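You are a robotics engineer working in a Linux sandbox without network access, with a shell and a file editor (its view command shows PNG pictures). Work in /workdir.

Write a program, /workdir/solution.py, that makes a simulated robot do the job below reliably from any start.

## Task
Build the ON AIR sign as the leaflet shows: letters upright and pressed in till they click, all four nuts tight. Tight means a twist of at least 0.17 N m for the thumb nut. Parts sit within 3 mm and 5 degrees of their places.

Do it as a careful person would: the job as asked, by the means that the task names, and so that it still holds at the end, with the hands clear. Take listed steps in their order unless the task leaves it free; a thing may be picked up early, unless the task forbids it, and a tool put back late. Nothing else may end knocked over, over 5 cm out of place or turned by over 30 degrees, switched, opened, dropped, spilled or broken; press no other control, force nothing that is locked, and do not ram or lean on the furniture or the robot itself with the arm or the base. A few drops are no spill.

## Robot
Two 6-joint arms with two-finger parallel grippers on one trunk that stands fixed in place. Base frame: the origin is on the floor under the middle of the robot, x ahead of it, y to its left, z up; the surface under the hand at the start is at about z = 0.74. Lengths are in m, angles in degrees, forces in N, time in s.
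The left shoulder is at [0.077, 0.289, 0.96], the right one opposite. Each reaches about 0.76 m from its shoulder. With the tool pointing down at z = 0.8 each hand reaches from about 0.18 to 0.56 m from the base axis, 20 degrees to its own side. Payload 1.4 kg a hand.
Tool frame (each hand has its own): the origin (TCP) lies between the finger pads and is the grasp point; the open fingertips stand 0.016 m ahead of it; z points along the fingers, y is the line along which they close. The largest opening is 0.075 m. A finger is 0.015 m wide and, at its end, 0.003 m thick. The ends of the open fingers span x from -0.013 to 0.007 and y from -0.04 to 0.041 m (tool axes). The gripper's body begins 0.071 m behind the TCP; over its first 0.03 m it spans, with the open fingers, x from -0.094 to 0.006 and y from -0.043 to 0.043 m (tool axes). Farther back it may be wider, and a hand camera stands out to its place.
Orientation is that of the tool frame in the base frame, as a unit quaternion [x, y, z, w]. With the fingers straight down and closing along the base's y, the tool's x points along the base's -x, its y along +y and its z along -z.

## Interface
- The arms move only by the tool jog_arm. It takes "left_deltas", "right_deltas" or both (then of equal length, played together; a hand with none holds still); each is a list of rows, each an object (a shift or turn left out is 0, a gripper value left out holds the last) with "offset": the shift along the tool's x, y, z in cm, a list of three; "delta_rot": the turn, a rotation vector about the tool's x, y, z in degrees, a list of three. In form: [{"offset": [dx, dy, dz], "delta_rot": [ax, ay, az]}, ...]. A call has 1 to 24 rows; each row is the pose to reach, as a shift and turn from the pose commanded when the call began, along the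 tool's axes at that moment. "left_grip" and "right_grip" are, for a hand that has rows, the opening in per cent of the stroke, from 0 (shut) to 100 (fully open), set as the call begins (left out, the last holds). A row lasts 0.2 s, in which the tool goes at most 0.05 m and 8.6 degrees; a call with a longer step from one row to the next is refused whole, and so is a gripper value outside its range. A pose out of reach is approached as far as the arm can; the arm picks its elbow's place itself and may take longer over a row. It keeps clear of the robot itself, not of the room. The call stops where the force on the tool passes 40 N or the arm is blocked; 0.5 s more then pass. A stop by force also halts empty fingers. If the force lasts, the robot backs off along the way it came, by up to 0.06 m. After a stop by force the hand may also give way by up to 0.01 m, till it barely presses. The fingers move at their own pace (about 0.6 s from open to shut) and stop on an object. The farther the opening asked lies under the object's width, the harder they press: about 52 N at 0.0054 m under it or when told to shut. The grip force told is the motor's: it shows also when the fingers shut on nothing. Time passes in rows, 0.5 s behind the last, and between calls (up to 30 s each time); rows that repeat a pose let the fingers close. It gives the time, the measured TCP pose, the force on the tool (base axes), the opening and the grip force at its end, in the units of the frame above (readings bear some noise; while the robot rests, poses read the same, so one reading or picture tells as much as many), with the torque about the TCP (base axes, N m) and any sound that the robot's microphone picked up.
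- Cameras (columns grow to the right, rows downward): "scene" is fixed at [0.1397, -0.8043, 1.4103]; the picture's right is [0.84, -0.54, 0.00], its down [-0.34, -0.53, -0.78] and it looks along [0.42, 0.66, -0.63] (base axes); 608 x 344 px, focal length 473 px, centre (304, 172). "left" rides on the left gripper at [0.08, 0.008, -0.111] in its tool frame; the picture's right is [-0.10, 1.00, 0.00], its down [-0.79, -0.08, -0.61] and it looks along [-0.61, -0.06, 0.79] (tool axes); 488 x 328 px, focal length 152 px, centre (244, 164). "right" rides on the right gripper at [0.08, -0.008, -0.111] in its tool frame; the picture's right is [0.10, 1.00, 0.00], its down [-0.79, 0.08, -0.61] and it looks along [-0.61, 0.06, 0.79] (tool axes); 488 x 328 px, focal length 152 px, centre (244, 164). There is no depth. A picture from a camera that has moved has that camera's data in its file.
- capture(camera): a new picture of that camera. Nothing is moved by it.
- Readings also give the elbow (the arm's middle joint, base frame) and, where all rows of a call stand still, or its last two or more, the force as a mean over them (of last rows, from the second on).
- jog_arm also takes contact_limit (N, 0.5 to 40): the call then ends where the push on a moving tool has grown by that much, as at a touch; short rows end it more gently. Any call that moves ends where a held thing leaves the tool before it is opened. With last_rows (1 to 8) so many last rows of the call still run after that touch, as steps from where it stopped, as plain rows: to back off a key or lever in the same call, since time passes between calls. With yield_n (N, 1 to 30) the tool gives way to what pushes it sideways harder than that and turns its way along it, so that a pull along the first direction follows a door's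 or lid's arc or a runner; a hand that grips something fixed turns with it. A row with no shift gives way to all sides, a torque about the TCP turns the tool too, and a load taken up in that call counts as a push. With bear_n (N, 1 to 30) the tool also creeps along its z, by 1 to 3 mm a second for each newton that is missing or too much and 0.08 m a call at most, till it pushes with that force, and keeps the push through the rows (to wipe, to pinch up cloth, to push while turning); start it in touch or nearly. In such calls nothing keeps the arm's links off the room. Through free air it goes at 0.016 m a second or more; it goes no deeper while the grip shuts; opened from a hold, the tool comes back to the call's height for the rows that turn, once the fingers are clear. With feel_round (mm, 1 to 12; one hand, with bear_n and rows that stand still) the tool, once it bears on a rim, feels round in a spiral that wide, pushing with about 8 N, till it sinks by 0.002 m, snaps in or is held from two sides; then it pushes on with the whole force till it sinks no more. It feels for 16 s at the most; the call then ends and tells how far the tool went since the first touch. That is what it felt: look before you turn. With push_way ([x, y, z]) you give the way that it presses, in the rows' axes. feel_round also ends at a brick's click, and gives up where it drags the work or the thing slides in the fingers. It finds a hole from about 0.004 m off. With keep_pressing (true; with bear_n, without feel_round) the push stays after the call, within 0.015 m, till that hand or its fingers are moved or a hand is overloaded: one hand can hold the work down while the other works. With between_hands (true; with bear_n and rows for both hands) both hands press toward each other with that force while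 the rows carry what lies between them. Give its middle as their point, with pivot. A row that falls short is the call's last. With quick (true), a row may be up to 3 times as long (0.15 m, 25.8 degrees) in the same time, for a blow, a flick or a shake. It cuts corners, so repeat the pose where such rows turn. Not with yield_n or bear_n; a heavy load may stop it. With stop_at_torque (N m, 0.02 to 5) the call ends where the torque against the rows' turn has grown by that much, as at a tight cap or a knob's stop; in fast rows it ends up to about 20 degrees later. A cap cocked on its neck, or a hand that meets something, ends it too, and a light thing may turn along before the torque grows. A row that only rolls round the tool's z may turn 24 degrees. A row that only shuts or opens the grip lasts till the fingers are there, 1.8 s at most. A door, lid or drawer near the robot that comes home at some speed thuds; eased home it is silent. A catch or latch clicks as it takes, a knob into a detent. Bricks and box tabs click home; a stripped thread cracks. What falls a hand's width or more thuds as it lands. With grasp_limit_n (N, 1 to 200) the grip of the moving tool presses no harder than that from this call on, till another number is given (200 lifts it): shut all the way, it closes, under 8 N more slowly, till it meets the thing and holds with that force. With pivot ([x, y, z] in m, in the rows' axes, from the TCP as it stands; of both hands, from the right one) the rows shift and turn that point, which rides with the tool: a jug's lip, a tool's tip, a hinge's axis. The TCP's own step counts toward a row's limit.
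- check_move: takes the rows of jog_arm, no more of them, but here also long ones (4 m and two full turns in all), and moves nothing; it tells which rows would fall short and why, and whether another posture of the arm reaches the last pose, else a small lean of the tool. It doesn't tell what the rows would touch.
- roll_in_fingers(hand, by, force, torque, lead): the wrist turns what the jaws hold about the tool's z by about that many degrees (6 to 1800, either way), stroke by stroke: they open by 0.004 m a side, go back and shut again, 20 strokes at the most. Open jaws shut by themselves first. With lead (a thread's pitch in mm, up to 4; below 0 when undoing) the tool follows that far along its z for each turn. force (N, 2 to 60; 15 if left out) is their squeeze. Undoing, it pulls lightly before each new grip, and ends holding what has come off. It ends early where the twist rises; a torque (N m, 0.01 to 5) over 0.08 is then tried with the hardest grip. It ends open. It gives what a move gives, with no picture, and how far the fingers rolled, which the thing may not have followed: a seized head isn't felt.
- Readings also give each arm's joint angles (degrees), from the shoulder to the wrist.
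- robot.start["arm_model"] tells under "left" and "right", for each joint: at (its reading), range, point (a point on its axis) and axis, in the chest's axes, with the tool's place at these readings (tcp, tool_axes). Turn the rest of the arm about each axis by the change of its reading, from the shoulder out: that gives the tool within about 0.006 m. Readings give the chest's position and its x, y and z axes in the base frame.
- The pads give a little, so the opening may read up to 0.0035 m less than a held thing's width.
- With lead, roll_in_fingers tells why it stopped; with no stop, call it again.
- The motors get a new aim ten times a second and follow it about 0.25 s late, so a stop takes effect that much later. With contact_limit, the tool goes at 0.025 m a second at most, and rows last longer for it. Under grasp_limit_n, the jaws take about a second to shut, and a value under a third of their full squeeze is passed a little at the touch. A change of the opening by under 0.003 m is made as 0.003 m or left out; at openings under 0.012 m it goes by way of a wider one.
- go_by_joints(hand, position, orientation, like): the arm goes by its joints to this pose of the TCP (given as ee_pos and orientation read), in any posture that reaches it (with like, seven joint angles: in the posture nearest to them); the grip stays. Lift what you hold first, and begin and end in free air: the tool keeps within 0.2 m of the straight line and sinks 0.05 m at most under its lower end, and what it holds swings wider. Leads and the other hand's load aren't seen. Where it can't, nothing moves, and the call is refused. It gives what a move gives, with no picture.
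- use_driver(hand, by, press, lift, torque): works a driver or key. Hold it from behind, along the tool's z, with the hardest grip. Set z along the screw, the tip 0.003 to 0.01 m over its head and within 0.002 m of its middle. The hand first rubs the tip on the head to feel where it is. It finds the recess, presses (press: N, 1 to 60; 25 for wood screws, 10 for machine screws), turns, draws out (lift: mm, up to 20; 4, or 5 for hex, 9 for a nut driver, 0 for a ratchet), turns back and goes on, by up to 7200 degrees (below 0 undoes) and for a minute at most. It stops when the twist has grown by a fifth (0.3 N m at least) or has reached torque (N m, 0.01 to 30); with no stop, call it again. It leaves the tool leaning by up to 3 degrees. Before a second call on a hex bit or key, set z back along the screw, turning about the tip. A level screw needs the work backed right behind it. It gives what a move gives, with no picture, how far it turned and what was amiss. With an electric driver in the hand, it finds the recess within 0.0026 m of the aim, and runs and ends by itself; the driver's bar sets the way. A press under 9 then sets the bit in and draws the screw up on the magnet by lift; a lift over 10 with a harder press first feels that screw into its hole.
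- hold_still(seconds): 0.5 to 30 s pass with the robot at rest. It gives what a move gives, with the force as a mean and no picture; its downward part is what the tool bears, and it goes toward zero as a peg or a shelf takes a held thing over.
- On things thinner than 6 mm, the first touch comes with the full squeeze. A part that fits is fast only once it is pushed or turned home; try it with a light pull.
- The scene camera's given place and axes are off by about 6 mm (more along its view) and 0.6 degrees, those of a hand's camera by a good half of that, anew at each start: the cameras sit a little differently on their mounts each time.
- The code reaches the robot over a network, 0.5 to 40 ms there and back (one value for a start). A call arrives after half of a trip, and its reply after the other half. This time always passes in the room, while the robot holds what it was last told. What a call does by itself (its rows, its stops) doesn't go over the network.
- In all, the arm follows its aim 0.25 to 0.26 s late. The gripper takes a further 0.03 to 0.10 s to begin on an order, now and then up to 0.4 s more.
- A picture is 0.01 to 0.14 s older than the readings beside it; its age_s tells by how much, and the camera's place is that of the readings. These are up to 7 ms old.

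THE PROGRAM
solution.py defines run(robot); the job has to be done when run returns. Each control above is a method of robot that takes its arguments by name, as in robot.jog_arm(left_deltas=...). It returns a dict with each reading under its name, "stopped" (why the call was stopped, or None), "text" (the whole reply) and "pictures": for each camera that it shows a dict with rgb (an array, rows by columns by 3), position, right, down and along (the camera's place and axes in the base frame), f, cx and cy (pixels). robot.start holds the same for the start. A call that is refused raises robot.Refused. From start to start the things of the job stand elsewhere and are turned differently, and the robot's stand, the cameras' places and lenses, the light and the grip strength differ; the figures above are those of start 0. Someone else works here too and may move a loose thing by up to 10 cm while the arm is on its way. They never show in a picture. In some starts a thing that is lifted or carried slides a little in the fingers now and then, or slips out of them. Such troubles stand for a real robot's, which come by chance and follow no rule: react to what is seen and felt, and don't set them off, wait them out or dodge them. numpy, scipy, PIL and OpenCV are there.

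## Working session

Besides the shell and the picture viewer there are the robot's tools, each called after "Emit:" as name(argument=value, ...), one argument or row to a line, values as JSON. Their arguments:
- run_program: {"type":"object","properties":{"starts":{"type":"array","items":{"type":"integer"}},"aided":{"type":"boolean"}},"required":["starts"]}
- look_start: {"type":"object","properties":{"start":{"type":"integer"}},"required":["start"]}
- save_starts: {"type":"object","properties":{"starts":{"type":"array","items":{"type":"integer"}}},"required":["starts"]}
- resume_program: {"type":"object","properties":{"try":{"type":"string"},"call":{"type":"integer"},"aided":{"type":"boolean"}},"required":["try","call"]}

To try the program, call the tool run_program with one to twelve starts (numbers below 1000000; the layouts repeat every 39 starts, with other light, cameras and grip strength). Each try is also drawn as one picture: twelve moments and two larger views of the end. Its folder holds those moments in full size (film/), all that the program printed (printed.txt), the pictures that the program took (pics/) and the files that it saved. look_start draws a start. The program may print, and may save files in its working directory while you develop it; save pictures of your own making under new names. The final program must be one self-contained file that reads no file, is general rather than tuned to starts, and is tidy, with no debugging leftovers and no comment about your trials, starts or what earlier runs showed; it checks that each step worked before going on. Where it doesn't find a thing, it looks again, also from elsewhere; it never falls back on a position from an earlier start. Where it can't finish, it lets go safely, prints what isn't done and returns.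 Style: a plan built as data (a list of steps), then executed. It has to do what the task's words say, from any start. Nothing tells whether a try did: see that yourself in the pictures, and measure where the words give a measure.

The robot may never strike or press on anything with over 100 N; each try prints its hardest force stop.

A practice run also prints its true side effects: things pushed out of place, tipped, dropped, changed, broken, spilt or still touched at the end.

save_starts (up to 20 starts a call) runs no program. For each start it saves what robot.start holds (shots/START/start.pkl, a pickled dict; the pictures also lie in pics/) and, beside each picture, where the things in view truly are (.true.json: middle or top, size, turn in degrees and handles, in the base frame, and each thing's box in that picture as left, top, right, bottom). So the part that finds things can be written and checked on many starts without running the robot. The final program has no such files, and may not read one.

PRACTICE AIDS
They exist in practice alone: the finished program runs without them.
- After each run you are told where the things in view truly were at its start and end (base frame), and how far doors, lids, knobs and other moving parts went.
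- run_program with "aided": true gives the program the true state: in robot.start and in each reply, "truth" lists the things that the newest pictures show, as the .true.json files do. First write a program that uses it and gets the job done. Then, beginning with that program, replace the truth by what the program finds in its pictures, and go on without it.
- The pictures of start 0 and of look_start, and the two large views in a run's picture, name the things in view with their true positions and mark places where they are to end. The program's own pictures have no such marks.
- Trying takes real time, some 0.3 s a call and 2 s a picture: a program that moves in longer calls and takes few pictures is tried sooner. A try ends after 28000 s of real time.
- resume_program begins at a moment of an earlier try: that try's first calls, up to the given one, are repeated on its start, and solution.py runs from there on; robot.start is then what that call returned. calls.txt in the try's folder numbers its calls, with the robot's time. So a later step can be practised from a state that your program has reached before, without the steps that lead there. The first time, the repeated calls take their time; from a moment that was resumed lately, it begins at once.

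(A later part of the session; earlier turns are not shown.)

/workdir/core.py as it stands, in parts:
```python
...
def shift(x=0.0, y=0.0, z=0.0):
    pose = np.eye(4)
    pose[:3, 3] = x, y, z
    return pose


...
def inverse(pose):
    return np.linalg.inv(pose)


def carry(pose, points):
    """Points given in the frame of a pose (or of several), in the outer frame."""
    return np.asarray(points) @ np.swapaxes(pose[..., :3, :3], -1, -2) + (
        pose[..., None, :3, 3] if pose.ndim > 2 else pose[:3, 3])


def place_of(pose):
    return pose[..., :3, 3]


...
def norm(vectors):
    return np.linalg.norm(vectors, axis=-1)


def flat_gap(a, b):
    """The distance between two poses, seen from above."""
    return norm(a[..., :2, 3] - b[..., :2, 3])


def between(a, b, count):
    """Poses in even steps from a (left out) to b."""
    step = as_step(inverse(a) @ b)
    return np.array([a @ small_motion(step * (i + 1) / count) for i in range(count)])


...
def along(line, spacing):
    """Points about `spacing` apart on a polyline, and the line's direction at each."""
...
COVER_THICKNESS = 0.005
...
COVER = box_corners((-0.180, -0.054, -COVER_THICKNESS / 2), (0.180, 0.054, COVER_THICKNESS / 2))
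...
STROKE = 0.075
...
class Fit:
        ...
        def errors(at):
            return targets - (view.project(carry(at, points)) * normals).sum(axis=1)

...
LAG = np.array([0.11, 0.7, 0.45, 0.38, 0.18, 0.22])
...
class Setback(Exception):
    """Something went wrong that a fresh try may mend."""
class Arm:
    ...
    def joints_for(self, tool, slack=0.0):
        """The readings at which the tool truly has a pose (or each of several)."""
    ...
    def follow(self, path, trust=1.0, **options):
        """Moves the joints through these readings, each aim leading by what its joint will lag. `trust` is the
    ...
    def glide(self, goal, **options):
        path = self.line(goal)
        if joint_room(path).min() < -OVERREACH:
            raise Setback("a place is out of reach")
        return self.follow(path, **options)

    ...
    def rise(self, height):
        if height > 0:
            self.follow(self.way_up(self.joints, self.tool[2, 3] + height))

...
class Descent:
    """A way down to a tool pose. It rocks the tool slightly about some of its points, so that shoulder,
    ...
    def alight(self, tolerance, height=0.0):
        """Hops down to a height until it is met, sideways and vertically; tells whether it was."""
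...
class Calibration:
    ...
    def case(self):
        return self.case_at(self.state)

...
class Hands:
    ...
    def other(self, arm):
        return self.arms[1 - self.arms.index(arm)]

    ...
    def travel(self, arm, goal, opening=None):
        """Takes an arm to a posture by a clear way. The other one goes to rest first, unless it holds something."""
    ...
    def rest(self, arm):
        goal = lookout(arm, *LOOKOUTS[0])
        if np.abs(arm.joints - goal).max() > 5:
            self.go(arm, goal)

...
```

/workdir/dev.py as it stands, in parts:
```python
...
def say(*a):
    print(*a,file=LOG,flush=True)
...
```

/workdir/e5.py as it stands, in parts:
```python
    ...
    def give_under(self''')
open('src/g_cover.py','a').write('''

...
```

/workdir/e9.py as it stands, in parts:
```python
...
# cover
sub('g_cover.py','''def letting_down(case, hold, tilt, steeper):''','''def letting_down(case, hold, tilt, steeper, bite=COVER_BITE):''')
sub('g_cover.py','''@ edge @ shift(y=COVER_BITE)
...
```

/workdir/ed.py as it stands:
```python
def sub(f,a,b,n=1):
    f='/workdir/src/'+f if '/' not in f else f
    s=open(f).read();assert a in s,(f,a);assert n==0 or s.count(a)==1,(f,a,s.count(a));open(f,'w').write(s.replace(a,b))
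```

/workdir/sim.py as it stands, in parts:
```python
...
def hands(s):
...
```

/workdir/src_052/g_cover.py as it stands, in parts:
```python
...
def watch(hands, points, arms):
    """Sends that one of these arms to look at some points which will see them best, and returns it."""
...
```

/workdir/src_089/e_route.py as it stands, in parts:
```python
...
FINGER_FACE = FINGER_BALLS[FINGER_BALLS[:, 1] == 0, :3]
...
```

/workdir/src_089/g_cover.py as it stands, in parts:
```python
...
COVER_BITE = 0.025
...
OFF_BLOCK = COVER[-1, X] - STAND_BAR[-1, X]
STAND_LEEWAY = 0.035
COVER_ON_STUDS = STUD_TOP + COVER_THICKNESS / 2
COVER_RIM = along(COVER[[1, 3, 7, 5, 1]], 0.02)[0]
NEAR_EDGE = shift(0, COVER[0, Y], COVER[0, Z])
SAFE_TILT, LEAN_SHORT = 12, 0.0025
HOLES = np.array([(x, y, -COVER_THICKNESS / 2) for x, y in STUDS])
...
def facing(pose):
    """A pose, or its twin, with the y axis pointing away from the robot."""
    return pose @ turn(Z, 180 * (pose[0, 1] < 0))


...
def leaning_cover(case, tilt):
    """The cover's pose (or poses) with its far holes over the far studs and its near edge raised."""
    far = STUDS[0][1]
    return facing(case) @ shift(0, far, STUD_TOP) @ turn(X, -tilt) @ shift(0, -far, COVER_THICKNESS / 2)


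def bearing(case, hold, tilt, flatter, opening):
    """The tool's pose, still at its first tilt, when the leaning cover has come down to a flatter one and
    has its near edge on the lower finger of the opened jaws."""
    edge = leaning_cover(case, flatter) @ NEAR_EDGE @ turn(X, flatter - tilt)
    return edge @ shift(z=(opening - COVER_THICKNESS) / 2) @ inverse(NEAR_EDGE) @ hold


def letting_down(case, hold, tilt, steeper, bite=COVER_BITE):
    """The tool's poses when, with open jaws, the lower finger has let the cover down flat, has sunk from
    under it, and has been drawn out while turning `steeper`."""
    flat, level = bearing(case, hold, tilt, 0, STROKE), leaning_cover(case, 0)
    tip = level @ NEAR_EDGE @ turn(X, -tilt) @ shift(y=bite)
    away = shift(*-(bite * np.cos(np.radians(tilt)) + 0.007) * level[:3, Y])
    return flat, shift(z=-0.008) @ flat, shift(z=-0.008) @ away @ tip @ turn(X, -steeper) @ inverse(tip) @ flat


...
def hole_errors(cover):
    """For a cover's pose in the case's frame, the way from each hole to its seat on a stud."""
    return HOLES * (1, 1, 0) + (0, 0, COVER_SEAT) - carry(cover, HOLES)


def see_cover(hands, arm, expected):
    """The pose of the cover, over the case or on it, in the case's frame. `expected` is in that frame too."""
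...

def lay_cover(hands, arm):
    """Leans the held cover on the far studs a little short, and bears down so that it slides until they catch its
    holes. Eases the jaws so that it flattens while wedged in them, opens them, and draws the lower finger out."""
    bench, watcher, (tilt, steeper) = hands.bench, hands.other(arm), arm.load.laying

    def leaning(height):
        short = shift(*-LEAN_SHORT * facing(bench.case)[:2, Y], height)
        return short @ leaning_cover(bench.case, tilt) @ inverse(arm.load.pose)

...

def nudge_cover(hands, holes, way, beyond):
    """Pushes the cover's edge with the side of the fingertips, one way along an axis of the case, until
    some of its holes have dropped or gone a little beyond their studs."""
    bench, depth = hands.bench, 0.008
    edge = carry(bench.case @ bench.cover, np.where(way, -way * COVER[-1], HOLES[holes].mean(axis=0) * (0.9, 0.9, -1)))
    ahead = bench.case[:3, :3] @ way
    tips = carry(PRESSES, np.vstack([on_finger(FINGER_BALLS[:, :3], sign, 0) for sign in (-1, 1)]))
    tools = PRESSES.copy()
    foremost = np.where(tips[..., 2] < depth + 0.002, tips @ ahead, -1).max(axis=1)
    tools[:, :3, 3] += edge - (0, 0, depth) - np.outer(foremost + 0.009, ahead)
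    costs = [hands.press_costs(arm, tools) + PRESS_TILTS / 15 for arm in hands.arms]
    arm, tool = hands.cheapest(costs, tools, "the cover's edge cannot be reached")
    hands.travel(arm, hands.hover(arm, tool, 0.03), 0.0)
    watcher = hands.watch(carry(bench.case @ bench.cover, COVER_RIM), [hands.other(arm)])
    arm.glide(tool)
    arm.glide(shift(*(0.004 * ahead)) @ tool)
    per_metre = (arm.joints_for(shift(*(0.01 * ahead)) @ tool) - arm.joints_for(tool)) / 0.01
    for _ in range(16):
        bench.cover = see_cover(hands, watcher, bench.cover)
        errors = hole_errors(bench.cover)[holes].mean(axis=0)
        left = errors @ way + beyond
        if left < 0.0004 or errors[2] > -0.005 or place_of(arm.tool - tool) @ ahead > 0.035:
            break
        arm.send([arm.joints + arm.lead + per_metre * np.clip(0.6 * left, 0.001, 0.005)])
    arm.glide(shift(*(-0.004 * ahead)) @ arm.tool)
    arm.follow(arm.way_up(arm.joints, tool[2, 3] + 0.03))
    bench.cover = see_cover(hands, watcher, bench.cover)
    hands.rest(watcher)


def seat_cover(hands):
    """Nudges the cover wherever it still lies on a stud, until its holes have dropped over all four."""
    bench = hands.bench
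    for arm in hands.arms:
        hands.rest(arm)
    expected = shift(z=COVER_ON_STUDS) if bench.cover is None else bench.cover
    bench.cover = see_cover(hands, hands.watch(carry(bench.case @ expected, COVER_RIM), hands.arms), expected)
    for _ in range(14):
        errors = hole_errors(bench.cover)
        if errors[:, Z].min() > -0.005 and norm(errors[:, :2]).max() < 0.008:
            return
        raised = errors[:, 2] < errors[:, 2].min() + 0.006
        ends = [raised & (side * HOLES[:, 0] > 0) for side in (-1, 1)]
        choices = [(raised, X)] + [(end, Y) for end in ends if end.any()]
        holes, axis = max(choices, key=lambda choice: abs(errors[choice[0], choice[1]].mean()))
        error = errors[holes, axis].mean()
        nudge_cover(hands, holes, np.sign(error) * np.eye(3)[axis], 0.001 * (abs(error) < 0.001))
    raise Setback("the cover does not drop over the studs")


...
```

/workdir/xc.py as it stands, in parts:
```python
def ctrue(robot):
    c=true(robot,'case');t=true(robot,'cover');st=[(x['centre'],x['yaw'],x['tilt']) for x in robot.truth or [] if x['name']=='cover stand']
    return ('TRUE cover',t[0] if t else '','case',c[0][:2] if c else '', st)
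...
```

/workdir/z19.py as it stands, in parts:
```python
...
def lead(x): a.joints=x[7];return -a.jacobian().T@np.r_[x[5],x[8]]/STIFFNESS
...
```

```bash
cd /workdir && cat > t_h.py <<'E'
from ed import sub
s=open('src/g_cover.py').read()
a=s.index('def lay_cover(hands, arm):');b=s.index('def nudge_cover(')
new='''def hook_cover(hands, arm, tilt):
    """Leans the held cover on the far studs a little short, and bears down so that it slides until they catch its
    holes. If the other hand sees that it has slid past them, lifts it and tries again."""
    bench, watcher = hands.bench, hands.other(arm)

    def leaning(height):
        short = shift(*-LEAN_SHORT * facing(bench.case)[:2, Y], height)
        return short @ leaning_cover(bench.case, tilt) @ inverse(arm.load.pose)

    def seen():
        return see_cover(hands, watcher, inverse(bench.case) @ arm.tool @ arm.load.pose)

    hands.travel(arm, arm.joints_for(leaning(0.022)))
    hands.watch(carry(arm.tool @ arm.load.pose, COVER_RIM), [watcher])
    for _ in range(4):
        for height, tolerance in ((0.012, 0.004), (0.005, 0.0015)):
            cover = seen()
            arm.load.pose = inverse(arm.tool) @ bench.case @ cover
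            Descent(arm, leaning(height), carry(arm.load.pose, HOLES)).alight((tolerance, 0.003))
        arm.glide(leaning(-0.002))
        arm.glide(shift(z=-0.002) @ wedging(bench.case, inverse(arm.load.pose), tilt)[-1], trust=0.0, pace=0.06)
        far = carry(bench.case, HOLES)[:, X] > bench.case[X, 3]
        if norm(hole_errors(seen())[far, :2].mean(axis=0)) < CAUGHT:
            return hands.rest(watcher)
        arm.lead = arm.lead.clip(-LAG, LAG)
        arm.glide(leaning(0.022))
    raise Setback("the studs do not catch the cover's holes")


def lay_cover(hands, arm):
    """Hooks the held cover on the far studs. Eases the jaws so that it flattens while wedged in them, opens them,
    and draws the lower finger out."""
    bench, (tilt, steeper) = hands.bench, arm.load.laying
    hook_cover(hands, arm, tilt)
    bite, wedge, wedged = wedging(bench.case, inverse(arm.load.pose), tilt)
    flat, sunk, out = letting_down(bench.case, inverse(arm.load.pose), tilt, steeper, bite)
    for opening, pose in zip(np.linspace(max(wedge, 0.012), STROKE, 4), [wedged, *between(wedged, flat, 3)]):
        arm.follow([arm.joints_for(pose)], trust=0.0, opening=opening)
    arm.load, bench.cover = None, shift(z=COVER_ON_STUDS)
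    arm.glide(sunk)
    arm.glide(out)
    arm.rise(0.05)


'''
open('src/g_cover.py','w').write(s[:a]+new+s[b:])
sub('g_cover.py','''def letting_down(case''','''def wedging(case, hold, tilt):
    """How far the fingers reach onto the cover, and the opening and the tool's pose at which the leaning cover
    has come down to a safe tilt and is wedged in the jaws."""
    bite, flatter = max(COVER_BITE, carry(hold, FINGER_FACE)[:, Y].max() - COVER[0, Y]), min(tilt, SAFE_TILT)
    opening = COVER_THICKNESS + bite * np.tan(np.radians(tilt - flatter))
    return bite, opening, bearing(case, hold, tilt, flatter, opening)


def letting_down(case''')
sub('g_cover.py','SAFE_TILT, LEAN_SHORT = 12, 0.0025','SAFE_TILT, LEAN_SHORT, CAUGHT = 12, 0.0025, 0.005')
E
python3 t_h.py; grep -n "def flat_gap" -A4 src/*.py; grep -n "class Bench" -A32 src/d_bench.py; grep -n "def route" -A40 src/e_route.py
```

```text
src/a_geometry.py:89:def flat_gap(a, b):
src/a_geometry.py-90-    """The distance between two poses, seen from above."""
src/a_geometry.py-91-    return norm(a[..., :2, 3] - b[..., :2, 3])
src/a_geometry.py-92-
src/a_geometry.py-93-
38:class Bench:
39-    """`stand` is the pose on the table under the standing cover's middle, `slid` how far the cover has been slid
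40-    along its stand and `moved` how far the stand has been pulled across from its `home`. `missing` tells where rings
41-    were lost, and `decoys` what has looked like a ring but was none."""
42-
43-    def __init__(self, arms):
44-        self.calibration = Calibration(arms)
45-        self.case = None
46-        self.stand = self.home = None
47-        self.slid, self.moved = np.zeros(3), np.zeros(3)
48-        self.leaflet = None
49-        self.cover_in_stand = True
50-        self.cover = None
51-        self.loose = []
52-        self.fitted = []
53-        self.missing = collections.defaultdict(list)
54-        self.decoys = collections.defaultdict(list)
55-        self.surveyed = False
56-        self.unpressed = False
57-        self.bare = None
58-        self.depth = 0.0
59-
60-    @property
61-    def letters(self):
62-        return [part.kind for part in self.fitted if part.kind in POCKETS]
63-
64-    @property
65-    def rack(self):
66-        """The pose of the stand itself."""
67-        return shift(*-self.slid) @ self.stand
68-
69-    def fitted_at(self, kind, seat):
70-        return next((part for part in self.fitted if part.kind == kind and flat_gap(part.pose, seat) < 0.01), None)
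77:def route(arm, goal, gaps_at):
78-    """The lowest clear way to a posture: up, across and down. None if there is none."""
79-    best, best_margin = None, -0.008
80-    clear = arm.tool[2, 3] + 0.02 * (gaps_at(arm.joints[None])[0] < 0.006)
81-    for level in TABLE + np.array([0.045, 0.065, 0.085, 0.11, 0.135, 0.16, 0.19, 0.22]):
82-        up, down = arm.way_up(arm.joints, max(level, clear)), arm.way_up(goal, level)[::-1]
83-        across = np.linspace(up[-1], down[0], 2 + int(np.abs(down[0] - up[-1]).max() / 1.5))
84-        path = np.vstack([up, across, down])
85-        places = place_of(forward(arm.side, path)[0])
86-        gaps, gone = gaps_at(path), np.r_[0, np.cumsum(norm(np.diff(places, axis=0)))]
87-        wanted = np.minimum(gaps[0] + 0.2 * (gone - 0.04).clip(0), gaps[-1] + 0.2 * (gone[-1] - gone - 0.04).clip(0))
88-        margin = (gaps - (wanted - 0.002).clip(max=0.016)).min()
89-        if margin > best_margin + 0.001:
90-            best, best_margin = np.vstack([up[2::2], up[-1], down[0], down[::-2][::-1]]), margin
91-        if margin >= 0:
92-            break
93-    return best
94-
95-
96-@dataclass(frozen=True, eq=False)
97-class Hold:
98-    """A way to hold a part: the tool's pose in the part's frame, the part's width between the fingers,
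99-    the tool's pitch, and the height of the fingertips above the part's foot."""
100-    pose: np.ndarray
101-    width: float
102-    pitch: float
103-    lift: float
104-
105-
106-PITCHES = (0, -5, 5, -10, 10, -17, 17, -25, 25, -33, 33, -40, 40, 46, 49)
107-
108-
109-def holds_of(kind):
110-    """The holds on a part that stands upright, or on a block of the stand."""
111-    lift, holds = {"sleeve": 0.006, "nut": LEAST_LIFT, "block": 0.012}.get(kind, 0.0075), []
112-    if kind in RINGS:
113-        sides = [(0, 2 * RINGS[kind].radius)]
114-    elif kind == "block":
115-        sides = [(90, 0.024), (270, 0.024)]
116-    else:
117-        sides = [(0, 0.052), (180, 0.052), (90, 0.042), (270, 0.042)]
```

```bash
cd /workdir && cat > t_h.py <<'E'
from ed import sub
sub('g_cover.py','''        far = carry(bench.case, HOLES)[:, X] > bench.case[X, 3]
        if norm(hole_errors(seen())[far, :2].mean(axis=0)) < CAUGHT:
''','''        errors = hole_errors(inverse(facing(bench.case)) @ bench.case @ seen())
        if norm(errors[HOLES[:, Y] > 0, :2].mean(axis=0)) < CAUGHT:
''')
sub('g_cover.py','''    arm.load, bench.cover = None, shift(z=COVER_ON_STUDS)
''','''    arm.load, bench.cover, bench.case_when_covered = None, shift(z=COVER_ON_STUDS), bench.case
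''')
sub('g_cover.py','''    some of its holes have dropped or gone a little beyond their studs."""
    bench, depth = hands.bench, 0.008
''','''    some of its holes have dropped or gone a little beyond their studs, or the case is pushed along."""
    bench, case, depth = hands.bench, hands.bench.case, 0.008
''')
sub('g_cover.py','''        if left < 0.0004 or errors[2] > -0.005 or place_of(arm.tool - tool) @ ahead > 0.035:
''','''        futile = place_of(arm.tool - tool) @ ahead > 0.035 or flat_gap(case, bench.case) > 0.006
        if left < 0.0004 or errors[2] > -0.005 or futile:
''')
sub('g_cover.py','''            return
        raised = errors''','''            return
        if flat_gap(bench.case_when_covered, bench.case) > CASE_LEEWAY:
            raise Setback("the cover is stuck against the studs, and pushes the case along")
        raised = errors''')
sub('g_cover.py','STAND_LEEWAY = 0.035','STAND_LEEWAY, CASE_LEEWAY = 0.035, 0.02')
sub('d_bench.py','        self.case = None\n        self.stand','        self.case = self.case_when_covered = None\n        self.stand')
E
python3 t_h.py; grep -n "bench.cover\b\|self.cover\b\|cover_in_stand" src/*.py | cut -c1-170
```

```text
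src/d_bench.py:49:        self.cover_in_stand = True
src/d_bench.py:50:        self.cover = None
src/d_bench.py:76:        if self.cover is not None and but != "cover":
src/d_bench.py:77:            things.append((self.case @ self.cover, COVER))
src/d_bench.py:85:        return [carry(self.stand @ COVER_IN_STAND, COVER)] if self.cover_in_stand and self.stand is not None else []
src/d_bench.py:91:        if self.cover_in_stand and self.stand is not None and but != "cover":
src/d_bench.py:106:        for pose, corners in tops + ([] if self.cover is None else [(self.case @ self.cover, COVER)]):
src/d_bench.py:113:        cover = self.case @ self.cover if cover is None and self.cover is not None else cover
src/d_bench.py:195:        kind, height = ("sleeve", CASE_TOP) if self.cover is None else ("nut", THREAD_START)
src/d_bench.py:280:        others += [] if self.cover is None else [carry(self.case @ self.cover, COVER)]
src/d_bench.py:281:        rack, lengthwise = find_rack(view, self.rack, others, 0.012 if self.cover_in_stand else 0.04), self.stand[:3, X]
src/d_bench.py:282:        if self.cover_in_stand:
src/f_hands.py:132:        if self.bench.cover is None:
src/f_hands.py:133:            self.bench.cover_in_stand |= self.bench.see_stand(views)
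src/g_cover.py:199:    for cost, arm, hold, slid, moved in list(shifting_ways(hands)) if bench.cover_in_stand else ():
src/g_cover.py:226:    arm.load, hands.bench.cover_in_stand = Load("cover", inverse(hold), COVER_THICKNESS, laying=laying), False
src/g_cover.py:268:    arm.load, bench.cover, bench.case_when_covered = None, shift(z=COVER_ON_STUDS), bench.case
src/g_cover.py:278:    edge = carry(bench.case @ bench.cover, np.where(way, -way * COVER[-1], HOLES[holes].mean(axis=0) * (0.9, 0.9, -1)))
src/g_cover.py:287:    watcher = hands.watch(carry(bench.case @ bench.cover, COVER_RIM), [hands.other(arm)])
src/g_cover.py:292:        bench.cover = see_cover(hands, watcher, bench.cover)
src/g_cover.py:293:        errors = hole_errors(bench.cover)[holes].mean(axis=0)
src/g_cover.py:301:    bench.cover = see_cover(hands, watcher, bench.cover)
src/g_cover.py:310:    expected = shift(z=COVER_ON_STUDS) if bench.cover is None else bench.cover
src/g_cover.py:311:    bench.cover = see_cover(hands, hands.watch(carry(bench.case @ expected, COVER_RIM), hands.arms), expected)
src/g_cover.py:313:        errors = hole_errors(bench.cover)
src/g_cover.py:329:    if hands.bench.cover_in_stand:
```

```bash
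cd /workdir && cat > t_h.py <<'E'
from ed import sub
sub('g_cover.py','''    arm.load, bench.cover, bench.case_when_covered = None, shift(z=COVER_ON_STUDS), bench.case
''','''    arm.load, bench.cover = None, shift(z=COVER_ON_STUDS)
''')
sub('g_cover.py','''laying=laying), False
''','''laying=laying), False
    hands.bench.case_before_cover = hands.bench.case
''')
sub('g_cover.py','bench.case_when_covered','bench.case_before_cover')
sub('d_bench.py','case_when_covered','case_before_cover')
E
python3 t_h.py; cat > x13.py <<'E'
PLAN=[PLAN[0],PLAN[10]]
TRIES=3
_hc=hook_cover;_sc2=see_cover;NS=[0]
def hook_cover(hands,arm,tilt):
    global LEAN_SHORT
    if not NS[0]: LEAN_SHORT=-0.005
    say('HOOK tilt',tilt);return _hc(hands,arm,tilt)
def see_cover(hands,arm,expected):
    global LEAN_SHORT
    NS[0]+=1
    if NS[0]==3: LEAN_SHORT=0.0025
    r=_sc2(hands,arm,expected);b=hands.bench
    e=hole_errors(inverse(facing(b.case))@b.case@r);say('FARHOLES',NS[0],1000*e[HOLES[:,1]>0].ravel(),'F',hands.other(arm).force)
    return r
def seat_cover(hands):
    for a in hands.arms: hands.rest(a)
    hands.robot.capture(camera='scene');say('END',*ctrue(hands.robot))
def look_at_stand(hands): pass
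E
python3 build.py dev.py xc.py xr.py x13.py
```

```text
import ok
```

Emit:
run_program(
  starts=[233,160,2,4,12,14,21,27,29,32,36,8],
  aided=true,
)

```text
start 233: the program ran to its end; ended at 159 s after 79 calls; force stops 0; side effects: none; picture: runs/095_start233/film.png
truly, at the start (base frame, m): sign case middle [0.455, -0.1, 0.768], turned -90.0 degrees; spacer sleeve middle [0.293, -0.053, 0.75], turned -39.0 degrees; spacer sleeve middle [0.279, -0.33, 0.75], turned -157.0 degrees; spacer sleeve middle [0.497, -0.422, 0.75], turned -10.0 degrees; spacer sleeve middle [0.453, -0.527, 0.75], turned 94.0 degrees; clear cover middle [0.609, -0.097, 0.802], turned -97.0 degrees; red letter tile middle [0.418, 0.171, 0.749], turned -131.0 degrees; orange letter tile middle [0.659, 0.21, 0.749], turned -151.0 degrees; yellow letter tile middle [0.332, 0.183, 0.749], turned -117.0 degrees; green letter tile middle [0.501, 0.264, 0.749], turned -8.0 degrees; blue letter tile middle [0.313, -0.149, 0.749], turned -163.0 degrees; thumb nut middle [0.398, -0.39, 0.747], turned -34.0 degrees; thumb nut middle [0.337, -0.24, 0.747], turned 84.0 degrees; thumb nut middle [0.345, -0.328, 0.747], turned 57.0 degrees; thumb nut middle [0.5, -0.466, 0.747], turned 15.0 degrees; cover stand middle [0.609, -0.097, 0.752], turned -97.0 degrees
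truly, at the end (base frame, m): sign case middle [0.454, -0.1, 0.768], turned -90.0 degrees; spacer sleeve middle [0.293, -0.053, 0.75], turned -39.0 degrees; spacer sleeve middle [0.279, -0.33, 0.75], turned -157.0 degrees; spacer sleeve middle [0.497, -0.422, 0.75], turned -10.0 degrees; spacer sleeve middle [0.453, -0.527, 0.75], turned 94.0 degrees; clear cover middle [0.457, -0.099, 0.785], turned -90.0 degrees; red letter tile middle [0.418, 0.171, 0.749], turned -131.0 degrees; orange letter tile middle [0.659, 0.21, 0.749], turned -151.0 degrees; yellow letter tile middle [0.332, 0.183, 0.749], turned -117.0 degrees; green letter tile middle [0.501, 0.264, 0.749], turned -8.0 degrees; blue letter tile middle [0.313, -0.149, 0.749], turned -163.0 degrees; thumb nut middle [0.398, -0.39, 0.747], turned -34.0 degrees; thumb nut middle [0.337, -0.24, 0.747], turned 84.0 degrees; thumb nut middle [0.345, -0.328, 0.747], turned 57.0 degrees; thumb nut middle [0.5, -0.466, 0.747], turned 15.0 degrees
The sign is built.

start 160: the program ran to its end; ended at 166 s after 85 calls; force stops 0; side effects: none; picture: runs/095_start160/film.png
truly, at the start (base frame, m): sign case middle [0.37, 0.048, 0.768], turned -90.0 degrees; spacer sleeve middle [0.569, -0.164, 0.75], turned -127.0 degrees; spacer sleeve middle [0.24, -0.082, 0.75], turned -135.0 degrees; spacer sleeve middle [0.554, -0.11, 0.75], turned 138.0 degrees; spacer sleeve middle [0.489, -0.334, 0.75], turned -36.0 degrees; clear cover middle [0.481, 0.023, 0.802], turned -88.0 degrees; red letter tile middle [0.284, 0.444, 0.749], turned 63.0 degrees; orange letter tile middle [0.226, 0.134, 0.749], turned -59.0 degrees; yellow letter tile middle [0.584, 0.132, 0.749], turned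 50.0 degrees; green letter tile middle [0.401, 0.443, 0.749], turned -87.0 degrees; blue letter tile middle [0.274, 0.284, 0.749], turned 135.0 degrees; thumb nut middle [0.466, -0.208, 0.747], turned -131.0 degrees; thumb nut middle [0.609, -0.119, 0.747], turned -109.0 degrees; thumb nut middle [0.302, -0.238, 0.747], turned 102.0 degrees; thumb nut middle [0.388, -0.248, 0.747], turned 20.0 degrees; cover stand middle [0.481, 0.023, 0.752], turned -88.0 degrees
truly, at the end (base frame, m): sign case middle [0.367, 0.048, 0.768], turned -89.0 degrees; spacer sleeve middle [0.569, -0.164, 0.75], turned -127.0 degrees; spacer sleeve middle [0.24, -0.082, 0.75], turned -135.0 degrees; spacer sleeve middle [0.554, -0.11, 0.75], turned 138.0 degrees; spacer sleeve middle [0.489, -0.334, 0.75], turned -36.0 degrees; clear cover middle [0.37, 0.047, 0.785], turned -89.0 degrees; red letter tile middle [0.284, 0.444, 0.749], turned 63.0 degrees; orange letter tile middle [0.226, 0.134, 0.749], turned -59.0 degrees; yellow letter tile middle [0.584, 0.132, 0.749], turned 50.0 degrees; green letter tile middle [0.401, 0.443, 0.749], turned -87.0 degrees; blue letter tile middle [0.274, 0.284, 0.749], turned 135.0 degrees; thumb nut middle [0.466, -0.208, 0.747], turned -131.0 degrees; thumb nut middle [0.609, -0.119, 0.747], turned -109.0 degrees; thumb nut middle [0.302, -0.238, 0.747], turned 102.0 degrees; thumb nut middle [0.388, -0.248, 0.747], turned 20.0 degrees
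The sign is built.

start 2: the program ran to its end; ended at 251 s after 126 calls; force stops 0; side effects: none; picture: runs/095_start2/film.png
truly, at the start (base frame, m): sign case middle [0.357, -0.099, 0.768], turned -91.0 degrees; spacer sleeve middle [0.252, 0.036, 0.75], turned 129.0 degrees; spacer sleeve middle [0.264, -0.202, 0.75], turned 138.0 degrees; spacer sleeve middle [0.193, -0.105, 0.75], turned 35.0 degrees; spacer sleeve middle [0.379, -0.425, 0.75], turned 100.0 degrees; clear cover middle [0.462, -0.104, 0.802], turned -88.0 degrees; red letter tile middle [0.44, 0.135, 0.749], turned 80.0 degrees; orange letter tile middle [0.27, 0.259, 0.749], turned 10.0 degrees; yellow letter tile middle [0.455, 0.251, 0.749], turned -43.0 degrees; green letter tile middle [0.343, 0.355, 0.749], turned -18.0 degrees; blue letter tile middle [0.241, 0.161, 0.749], turned -20.0 degrees; thumb nut middle [0.365, -0.369, 0.747], turned 90.0 degrees; thumb nut middle [0.442, -0.441, 0.747], turned -174.0 degrees; thumb nut middle [0.531, 0.001, 0.747], turned -157.0 degrees; thumb nut middle [0.298, -0.387, 0.747], turned 173.0 degrees; cover stand middle [0.462, -0.104, 0.752], turned -88.0 degrees
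truly, at the end (base frame, m): sign case middle [0.354, -0.098, 0.768], turned -91.0 degrees; spacer sleeve middle [0.252, 0.036, 0.75], turned 129.0 degrees; spacer sleeve middle [0.264, -0.202, 0.75], turned 138.0 degrees; spacer sleeve middle [0.193, -0.105, 0.75], turned 35.0 degrees; spacer sleeve middle [0.379, -0.425, 0.75], turned 100.0 degrees; clear cover middle [0.357, -0.1, 0.787], turned -91.0 degrees; red letter tile middle [0.44, 0.135, 0.749], turned 80.0 degrees; orange letter tile middle [0.27, 0.259, 0.749], turned 10.0 degrees; yellow letter tile middle [0.455, 0.251, 0.749], turned -43.0 degrees; green letter tile middle [0.343, 0.355, 0.749], turned -18.0 degrees; blue letter tile middle [0.241, 0.161, 0.749], turned -20.0 degrees; thumb nut middle [0.365, -0.369, 0.747], turned 90.0 degrees; thumb nut middle [0.442, -0.441, 0.747], turned -174.0 degrees; thumb nut middle [0.531, 0.001, 0.747], turned -157.0 degrees; thumb nut middle [0.298, -0.387, 0.747], turned 173.0 degrees; cover stand middle [0.462, -0.103, 0.752], turned -88.0 degrees
Setback (lay the cover over the studs): the cover is not where it was
The sign is built.

start 4: the program ran to its end; ended at 157 s after 81 calls; force stops 0; side effects: none; picture: runs/095_start4/film.png
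truly, at the start (base frame, m): sign case middle [0.37, 0.048, 0.768], turned -90.0 degrees; spacer sleeve middle [0.57, -0.164, 0.75], turned -127.0 degrees; spacer sleeve middle [0.24, -0.082, 0.75], turned -135.0 degrees; spacer sleeve middle [0.554, -0.11, 0.75], turned 138.0 degrees; spacer sleeve middle [0.489, -0.334, 0.75], turned -36.0 degrees; clear cover middle [0.481, 0.023, 0.802], turned -88.0 degrees; red letter tile middle [0.284, 0.444, 0.749], turned 63.0 degrees; orange letter tile middle [0.226, 0.134, 0.749], turned -59.0 degrees; yellow letter tile middle [0.584, 0.132, 0.749], turned 50.0 degrees; green letter tile middle [0.401, 0.443, 0.749], turned -87.0 degrees; blue letter tile middle [0.274, 0.284, 0.749], turned 135.0 degrees; thumb nut middle [0.466, -0.208, 0.747], turned -131.0 degrees; thumb nut middle [0.609, -0.118, 0.747], turned -109.0 degrees; thumb nut middle [0.302, -0.238, 0.747], turned 102.0 degrees; thumb nut middle [0.388, -0.248, 0.747], turned 20.0 degrees; cover stand middle [0.481, 0.023, 0.752], turned -88.0 degrees
truly, at the end (base frame, m): sign case middle [0.367, 0.048, 0.768], turned -89.0 degrees; spacer sleeve middle [0.57, -0.164, 0.75], turned -127.0 degrees; spacer sleeve middle [0.24, -0.082, 0.75], turned -135.0 degrees; spacer sleeve middle [0.554, -0.11, 0.75], turned 138.0 degrees; spacer sleeve middle [0.489, -0.334, 0.75], turned -36.0 degrees; clear cover middle [0.369, 0.047, 0.785], turned -89.0 degrees; red letter tile middle [0.284, 0.444, 0.749], turned 63.0 degrees; orange letter tile middle [0.226, 0.134, 0.749], turned -59.0 degrees; yellow letter tile middle [0.584, 0.132, 0.749], turned 50.0 degrees; green letter tile middle [0.401, 0.443, 0.749], turned -87.0 degrees; blue letter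 tile middle [0.274, 0.284, 0.749], turned 135.0 degrees; thumb nut middle [0.466, -0.208, 0.747], turned -131.0 degrees; thumb nut middle [0.609, -0.118, 0.747], turned -109.0 degrees; thumb nut middle [0.302, -0.238, 0.747], turned 102.0 degrees; thumb nut middle [0.388, -0.248, 0.747], turned 20.0 degrees
The sign is built.

start 12: the program ran to its end; ended at 164 s after 81 calls; force stops 0; side effects: none; picture: runs/095_start12/film.png
truly, at the start (base frame, m): sign case middle [0.371, -0.068, 0.768], turned 88.0 degrees; spacer sleeve middle [0.463, -0.325, 0.75], turned -172.0 degrees; spacer sleeve middle [0.307, -0.3, 0.75], turned -87.0 degrees; spacer sleeve middle [0.239, -0.229, 0.75], turned -99.0 degrees; spacer sleeve middle [0.438, -0.402, 0.75], turned 150.0 degrees; clear cover middle [0.515, -0.098, 0.802], turned -97.0 degrees; red letter tile middle [0.354, 0.322, 0.749], turned -82.0 degrees; orange letter tile middle [0.49, 0.29, 0.749], turned -71.0 degrees; yellow letter tile middle [0.577, 0.143, 0.749], turned -179.0 degrees; green letter tile middle [0.271, 0.185, 0.749], turned -136.0 degrees; blue letter tile middle [0.398, 0.179, 0.749], turned -131.0 degrees; thumb nut middle [0.299, -0.412, 0.747], turned 66.0 degrees; thumb nut middle [0.227, -0.176, 0.747], turned 7.0 degrees; thumb nut middle [0.24, -0.276, 0.747], turned -127.0 degrees; thumb nut middle [0.357, -0.462, 0.747], turned -31.0 degrees; cover stand middle [0.515, -0.098, 0.752], turned -97.0 degrees
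truly, at the end (base frame, m): sign case middle [0.368, -0.068, 0.768], turned 88.0 degrees; spacer sleeve middle [0.463, -0.325, 0.75], turned -172.0 degrees; spacer sleeve middle [0.307, -0.3, 0.75], turned -87.0 degrees; spacer sleeve middle [0.239, -0.229, 0.75], turned -99.0 degrees; spacer sleeve middle [0.438, -0.402, 0.75], turned 150.0 degrees; clear cover middle [0.37, -0.067, 0.785], turned -92.0 degrees; red letter tile middle [0.354, 0.322, 0.749], turned -82.0 degrees; orange letter tile middle [0.49, 0.29, 0.749], turned -71.0 degrees; yellow letter tile middle [0.577, 0.143, 0.749], turned -179.0 degrees; green letter tile middle [0.271, 0.185, 0.749], turned -136.0 degrees; blue letter tile middle [0.398, 0.179, 0.749], turned -131.0 degrees; thumb nut middle [0.299, -0.412, 0.747], turned 66.0 degrees; thumb nut middle [0.227, -0.176, 0.747], turned 7.0 degrees; thumb nut middle [0.24, -0.276, 0.747], turned -127.0 degrees; thumb nut middle [0.357, -0.462, 0.747], turned -31.0 degrees; cover stand middle [0.511, -0.098, 0.752], turned -97.0 degrees
The sign is built.

start 14: the program ran to its end; ended at 152 s after 71 calls; force stops 0; side effects: none; picture: runs/095_start14/film.png
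truly, at the start (base frame, m): sign case middle [0.475, -0.104, 0.768], turned -91.0 degrees; spacer sleeve middle [0.537, -0.369, 0.75], turned 132.0 degrees; spacer sleeve middle [0.282, -0.218, 0.75], turned 167.0 degrees; spacer sleeve middle [0.661, -0.241, 0.75], turned 38.0 degrees; spacer sleeve middle [0.497, -0.369, 0.75], turned -68.0 degrees; clear cover middle [0.603, -0.027, 0.802], turned -80.0 degrees; red letter tile middle [0.477, 0.14, 0.749], turned 46.0 degrees; orange letter tile middle [0.445, 0.32, 0.749], turned 114.0 degrees; yellow letter tile middle [0.344, 0.104, 0.749], turned 110.0 degrees; green letter tile middle [0.311, 0.246, 0.749], turned -68.0 degrees; blue letter tile middle [0.309, -0.035, 0.749], turned -138.0 degrees; thumb nut middle [0.307, -0.415, 0.747], turned -80.0 degrees; thumb nut middle [0.675, -0.43, 0.747], turned 164.0 degrees; thumb nut middle [0.606, -0.477, 0.747], turned 127.0 degrees; thumb nut middle [0.368, -0.252, 0.747], turned -94.0 degrees
truly, at the end (base frame, m): sign case middle [0.474, -0.104, 0.768], turned -91.0 degrees; spacer sleeve middle [0.537, -0.369, 0.75], turned 132.0 degrees; spacer sleeve middle [0.282, -0.218, 0.75], turned 167.0 degrees; spacer sleeve middle [0.661, -0.241, 0.75], turned 38.0 degrees; spacer sleeve middle [0.497, -0.369, 0.75], turned -68.0 degrees; clear cover middle [0.477, -0.103, 0.795], turned -91.0 degrees; red letter tile middle [0.477, 0.14, 0.749], turned 46.0 degrees; orange letter tile middle [0.445, 0.32, 0.749], turned 114.0 degrees; yellow letter tile middle [0.344, 0.104, 0.749], turned 110.0 degrees; green letter tile middle [0.311, 0.246, 0.749], turned -68.0 degrees; blue letter tile middle [0.309, -0.035, 0.749], turned -138.0 degrees; thumb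 nut middle [0.307, -0.415, 0.747], turned -80.0 degrees; thumb nut middle [0.675, -0.43, 0.747], turned 164.0 degrees; thumb nut middle [0.606, -0.477, 0.747], turned 127.0 degrees; thumb nut middle [0.368, -0.252, 0.747], turned -94.0 degrees
The sign is built.

start 21: the program ran to its end; ended at 150 s after 70 calls; force stops 0; side effects: none; picture: runs/095_start21/film.png
truly, at the start (base frame, m): sign case middle [0.525, 0.054, 0.768], turned -90.0 degrees; spacer sleeve middle [0.524, -0.168, 0.75], turned 24.0 degrees; spacer sleeve middle [0.35, -0.171, 0.75], turned 48.0 degrees; spacer sleeve middle [0.668, -0.238, 0.75], turned 23.0 degrees; spacer sleeve middle [0.384, -0.024, 0.75], turned 43.0 degrees; clear cover middle [0.653, 0.049, 0.802], turned -75.0 degrees; red letter tile middle [0.418, 0.438, 0.749], turned -31.0 degrees; orange letter tile middle [0.637, 0.359, 0.749], turned 158.0 degrees; yellow letter tile middle [0.407, 0.089, 0.749], turned -62.0 degrees; green letter tile middle [0.52, 0.337, 0.749], turned 53.0 degrees; blue letter tile middle [0.386, 0.241, 0.749], turned 142.0 degrees; thumb nut middle [0.521, -0.219, 0.747], turned -156.0 degrees; thumb nut middle [0.434, -0.29, 0.747], turned -105.0 degrees; thumb nut middle [0.422, -0.099, 0.747], turned 88.0 degrees; thumb nut middle [0.515, -0.286, 0.747], turned -61.0 degrees; cover stand middle [0.653, 0.049, 0.752], turned -75.0 degrees
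truly, at the end (base frame, m): sign case middle [0.525, 0.054, 0.768], turned -90.0 degrees; spacer sleeve middle [0.524, -0.168, 0.75], turned 24.0 degrees; spacer sleeve middle [0.35, -0.171, 0.75], turned 48.0 degrees; spacer sleeve middle [0.668, -0.238, 0.75], turned 23.0 degrees; spacer sleeve middle [0.384, -0.024, 0.75], turned 43.0 degrees; clear cover middle [0.527, 0.054, 0.788], turned -90.0 degrees; orange letter tile middle [0.637, 0.359, 0.749], turned 158.0 degrees; yellow letter tile middle [0.407, 0.089, 0.749], turned -62.0 degrees; green letter tile middle [0.52, 0.337, 0.749], turned 53.0 degrees; blue letter tile middle [0.386, 0.241, 0.749], turned 142.0 degrees; thumb nut middle [0.521, -0.219, 0.747], turned -156.0 degrees; thumb nut middle [0.422, -0.099, 0.747], turned 88.0 degrees; thumb nut middle [0.515, -0.286, 0.747], turned -61.0 degrees
The sign is built.

start 27: the program ran to its end; ended at 182 s after 95 calls; force stops 0; side effects: none; picture: runs/095_start27/film.png
truly, at the start (base frame, m): sign case middle [0.367, -0.071, 0.768], turned -90.0 degrees; spacer sleeve middle [0.515, -0.233, 0.75], turned 10.0 degrees; spacer sleeve middle [0.304, -0.287, 0.75], turned -121.0 degrees; spacer sleeve middle [0.4, -0.428, 0.75], turned 0.0 degrees; spacer sleeve middle [0.268, -0.34, 0.75], turned 142.0 degrees; clear cover middle [0.499, -0.012, 0.802], turned -88.0 degrees; red letter tile middle [0.378, 0.413, 0.749], turned 106.0 degrees; orange letter tile middle [0.578, 0.12, 0.749], turned -12.0 degrees; yellow letter tile middle [0.403, 0.277, 0.749], turned 89.0 degrees; green letter tile middle [0.24, 0.181, 0.749], turned -24.0 degrees; blue letter tile middle [0.314, 0.315, 0.749], turned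 -2.0 degrees; thumb nut middle [0.246, -0.238, 0.747], turned -124.0 degrees; thumb nut middle [0.345, -0.369, 0.747], turned 157.0 degrees; thumb nut middle [0.504, -0.486, 0.747], turned -121.0 degrees; thumb nut middle [0.4, -0.348, 0.747], turned 10.0 degrees; cover stand middle [0.499, -0.012, 0.752], turned -88.0 degrees
truly, at the end (base frame, m): sign case middle [0.365, -0.071, 0.768], turned -90.0 degrees; spacer sleeve middle [0.515, -0.233, 0.75], turned 10.0 degrees; spacer sleeve middle [0.304, -0.287, 0.75], turned -121.0 degrees; spacer sleeve middle [0.4, -0.428, 0.75], turned 0.0 degrees; spacer sleeve middle [0.268, -0.34, 0.75], turned 142.0 degrees; clear cover middle [0.383, -0.073, 0.799], turned -88.0 degrees; red letter tile middle [0.378, 0.413, 0.749], turned 106.0 degrees; orange letter tile middle [0.578, 0.12, 0.749], turned -12.0 degrees; yellow letter tile middle [0.403, 0.277, 0.749], turned 89.0 degrees; green letter tile middle [0.24, 0.181, 0.749], turned -24.0 degrees; blue letter tile middle [0.314, 0.315, 0.749], turned -2.0 degrees; thumb nut middle [0.246, -0.238, 0.747], turned -124.0 degrees; thumb nut middle [0.345, -0.369, 0.747], turned 157.0 degrees; thumb nut middle [0.504, -0.486, 0.747], turned -121.0 degrees; thumb nut middle [0.4, -0.348, 0.747], turned 10.0 degrees
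The sign is built.

start 29: the program ran to its end; ended at 255 s after 139 calls; force stops 0; side effects: none; picture: runs/095_start29/film.png
truly, at the start (base frame, m): sign case middle [0.405, 0.0, 0.768], turned -90.0 degrees; spacer sleeve middle [0.27, -0.078, 0.75], turned -158.0 degrees; spacer sleeve middle [0.379, -0.232, 0.75], turned -77.0 degrees; spacer sleeve middle [0.261, -0.129, 0.75], turned 103.0 degrees; spacer sleeve middle [0.319, -0.218, 0.75], turned 20.0 degrees; clear cover middle [0.535, 0.083, 0.802], turned -91.0 degrees; red letter tile middle [0.299, 0.155, 0.749], turned 35.0 degrees; orange letter tile middle [0.616, 0.109, 0.749], turned -133.0 degrees; yellow letter tile middle [0.254, 0.353, 0.749], turned -103.0 degrees; green letter tile middle [0.254, 0.048, 0.749], turned -76.0 degrees; blue letter tile middle [0.63, 0.313, 0.749], turned 19.0 degrees; thumb nut middle [0.334, -0.287, 0.747], turned 36.0 degrees; thumb nut middle [0.57, -0.229, 0.747], turned 17.0 degrees; thumb nut middle [0.456, -0.393, 0.747], turned -129.0 degrees; thumb nut middle [0.256, -0.187, 0.747], turned 133.0 degrees; cover stand middle [0.535, 0.083, 0.752], turned -91.0 degrees
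truly, at the end (base frame, m): sign case middle [0.379, 0.01, 0.774], turned -94.0 degrees; spacer sleeve middle [0.27, -0.078, 0.75], turned -158.0 degrees; spacer sleeve middle [0.379, -0.232, 0.75], turned -77.0 degrees; spacer sleeve middle [0.261, -0.129, 0.75], turned 103.0 degrees; spacer sleeve middle [0.319, -0.218, 0.75], turned 20.0 degrees; clear cover middle [0.396, 0.001, 0.793], turned -94.0 degrees; orange letter tile middle [0.616, 0.109, 0.749], turned -133.0 degrees; green letter tile middle [0.254, 0.048, 0.749], turned -76.0 degrees; blue letter tile middle [0.63, 0.313, 0.749], turned 19.0 degrees; thumb nut middle [0.334, -0.287, 0.747], turned 36.0 degrees; thumb nut middle [0.57, -0.229, 0.747], turned 17.0 degrees; thumb nut middle [0.456, -0.393, 0.747], turned -129.0 degrees; thumb nut middle [0.256, -0.187, 0.747], turned 133.0 degrees
The sign is built.

start 32: the program ran to its end; ended at 272 s after 116 calls; force stops 0; side effects: none; picture: runs/095_start32/film.png
truly, at the start (base frame, m): sign case middle [0.35, -0.12, 0.768], turned -93.0 degrees; spacer sleeve middle [0.255, -0.173, 0.75], turned -95.0 degrees; spacer sleeve middle [0.396, -0.37, 0.75], turned 130.0 degrees; spacer sleeve middle [0.566, -0.27, 0.75], turned -74.0 degrees; spacer sleeve middle [0.194, -0.376, 0.75], turned -47.0 degrees; clear cover middle [0.486, -0.203, 0.802], turned -89.0 degrees; red letter tile middle [0.473, 0.107, 0.749], turned -2.0 degrees; orange letter tile middle [0.566, -0.074, 0.749], turned -159.0 degrees; yellow letter tile middle [0.288, 0.182, 0.749], turned 157.0 degrees; green letter tile middle [0.382, 0.273, 0.749], turned -161.0 degrees; blue letter tile middle [0.226, 0.001, 0.749], turned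 174.0 degrees; thumb nut middle [0.192, -0.242, 0.747], turned 66.0 degrees; thumb nut middle [0.242, -0.087, 0.747], turned 5.0 degrees; thumb nut middle [0.358, -0.412, 0.747], turned -85.0 degrees; thumb nut middle [0.308, -0.389, 0.747], turned 103.0 degrees; cover stand middle [0.486, -0.203, 0.752], turned -89.0 degrees
truly, at the end (base frame, m): sign case middle [0.35, -0.12, 0.768], turned -93.0 degrees; spacer sleeve middle [0.255, -0.173, 0.75], turned -95.0 degrees; spacer sleeve middle [0.396, -0.37, 0.75], turned 130.0 degrees; spacer sleeve middle [0.566, -0.27, 0.75], turned -74.0 degrees; spacer sleeve middle [0.194, -0.376, 0.75], turned -47.0 degrees; clear cover middle [0.491, -0.202, 0.802], turned -89.0 degrees; red letter tile middle [0.473, 0.107, 0.749], turned -2.0 degrees; orange letter tile middle [0.566, -0.074, 0.749], turned -159.0 degrees; blue letter tile middle [0.226, 0.001, 0.749], turned 174.0 degrees; thumb nut middle [0.192, -0.242, 0.747], turned 66.0 degrees; thumb nut middle [0.242, -0.087, 0.747], turned 5.0 degrees; thumb nut middle [0.358, -0.412, 0.747], turned -85.0 degrees; thumb nut middle [0.308, -0.389, 0.747], turned 103.0 degrees; cover stand middle [0.486, -0.203, 0.752], turned -89.0 degrees
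Setback (lay the cover over the studs): the cover is not seen where it should be
Setback (lay the cover over the studs): the cover has been moved
Setback (lay the cover over the studs): the cover has been moved
Not done: lay the cover over the studs

start 36: the program ran to its end; ended at 148 s after 69 calls; force stops 0; side effects: none; picture: runs/095_start36/film.png
truly, at the start (base frame, m): sign case middle [0.355, -0.203, 0.768], turned -98.0 degrees; spacer sleeve middle [0.496, -0.333, 0.75], turned -46.0 degrees; spacer sleeve middle [0.475, -0.45, 0.75], turned 70.0 degrees; spacer sleeve middle [0.272, -0.421, 0.75], turned -114.0 degrees; spacer sleeve middle [0.522, -0.491, 0.75], turned 39.0 degrees; clear cover middle [0.497, -0.109, 0.802], turned -94.0 degrees; red letter tile middle [0.46, 0.29, 0.749], turned -46.0 degrees; orange letter tile middle [0.273, 0.213, 0.749], turned 42.0 degrees; yellow letter tile middle [0.572, 0.111, 0.749], turned 33.0 degrees; green letter tile middle [0.363, 0.134, 0.749], turned 142.0 degrees; blue letter tile middle [0.492, 0.141, 0.749], turned 129.0 degrees; thumb nut middle [0.552, -0.341, 0.747], turned -92.0 degrees; thumb nut middle [0.388, -0.506, 0.747], turned 103.0 degrees; thumb nut middle [0.519, -0.427, 0.747], turned -112.0 degrees; thumb nut middle [0.344, -0.421, 0.747], turned 168.0 degrees; cover stand middle [0.497, -0.109, 0.752], turned -94.0 degrees
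truly, at the end (base frame, m): sign case middle [0.355, -0.203, 0.768], turned -98.0 degrees; spacer sleeve middle [0.496, -0.333, 0.75], turned -46.0 degrees; spacer sleeve middle [0.475, -0.45, 0.75], turned 70.0 degrees; spacer sleeve middle [0.272, -0.421, 0.75], turned -114.0 degrees; spacer sleeve middle [0.522, -0.491, 0.75], turned 39.0 degrees; clear cover middle [0.366, -0.206, 0.796], turned -101.0 degrees; red letter tile middle [0.46, 0.29, 0.749], turned -46.0 degrees; orange letter tile middle [0.273, 0.213, 0.749], turned 42.0 degrees; yellow letter tile middle [0.572, 0.111, 0.749], turned 33.0 degrees; green letter tile middle [0.363, 0.134, 0.749], turned 142.0 degrees; blue letter tile middle [0.492, 0.141, 0.749], turned 129.0 degrees; thumb nut middle [0.552, -0.341, 0.747], turned -92.0 degrees; thumb nut middle [0.388, -0.506, 0.747], turned 103.0 degrees; thumb nut middle [0.519, -0.427, 0.747], turned -112.0 degrees; thumb nut middle [0.344, -0.421, 0.747], turned 168.0 degrees; cover stand middle [0.495, -0.108, 0.752], turned -94.0 degrees
The sign is built.

start 8: the program ran to its end; ended at 186 s after 97 calls; force stops 0; side effects: none; picture: runs/095_start8/film.png
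truly, at the start (base frame, m): sign case middle [0.401, -0.079, 0.768], turned -90.0 degrees; spacer sleeve middle [0.51, -0.416, 0.75], turned -167.0 degrees; spacer sleeve middle [0.409, -0.298, 0.75], turned -166.0 degrees; spacer sleeve middle [0.584, -0.259, 0.75], turned 115.0 degrees; spacer sleeve middle [0.226, -0.041, 0.75], turned -143.0 degrees; clear cover middle [0.514, 0.013, 0.802], turned -86.0 degrees; red letter tile middle [0.558, 0.289, 0.749], turned 123.0 degrees; orange letter tile middle [0.341, 0.268, 0.749], turned -107.0 degrees; yellow letter tile middle [0.286, 0.015, 0.749], turned 87.0 degrees; green letter tile middle [0.592, 0.044, 0.749], turned 5.0 degrees; blue letter tile middle [0.422, 0.182, 0.749], turned 25.0 degrees; thumb nut middle [0.198, -0.112, 0.747], turned -124.0 degrees; thumb nut middle [0.327, -0.429, 0.747], turned -82.0 degrees; thumb nut middle [0.264, -0.262, 0.747], turned 53.0 degrees; thumb nut middle [0.278, -0.063, 0.747], turned 168.0 degrees; cover stand middle [0.514, 0.013, 0.752], turned -86.0 degrees
truly, at the end (base frame, m): sign case middle [0.398, -0.079, 0.768], turned -90.0 degrees; spacer sleeve middle [0.51, -0.416, 0.75], turned -167.0 degrees; spacer sleeve middle [0.409, -0.298, 0.75], turned -166.0 degrees; spacer sleeve middle [0.584, -0.259, 0.75], turned 115.0 degrees; spacer sleeve middle [0.226, -0.041, 0.75], turned -143.0 degrees; clear cover middle [0.401, -0.08, 0.786], turned -90.0 degrees; red letter tile middle [0.558, 0.289, 0.749], turned 123.0 degrees; orange letter tile middle [0.341, 0.268, 0.749], turned -107.0 degrees; yellow letter tile middle [0.286, 0.015, 0.749], turned 87.0 degrees; green letter tile middle [0.592, 0.044, 0.749], turned 5.0 degrees; blue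 letter tile middle [0.422, 0.182, 0.749], turned 25.0 degrees; thumb nut middle [0.198, -0.112, 0.747], turned -124.0 degrees; thumb nut middle [0.327, -0.429, 0.747], turned -82.0 degrees; thumb nut middle [0.264, -0.262, 0.747], turned 53.0 degrees; thumb nut middle [0.278, -0.063, 0.747], turned 168.0 degrees
The sign is built.
```

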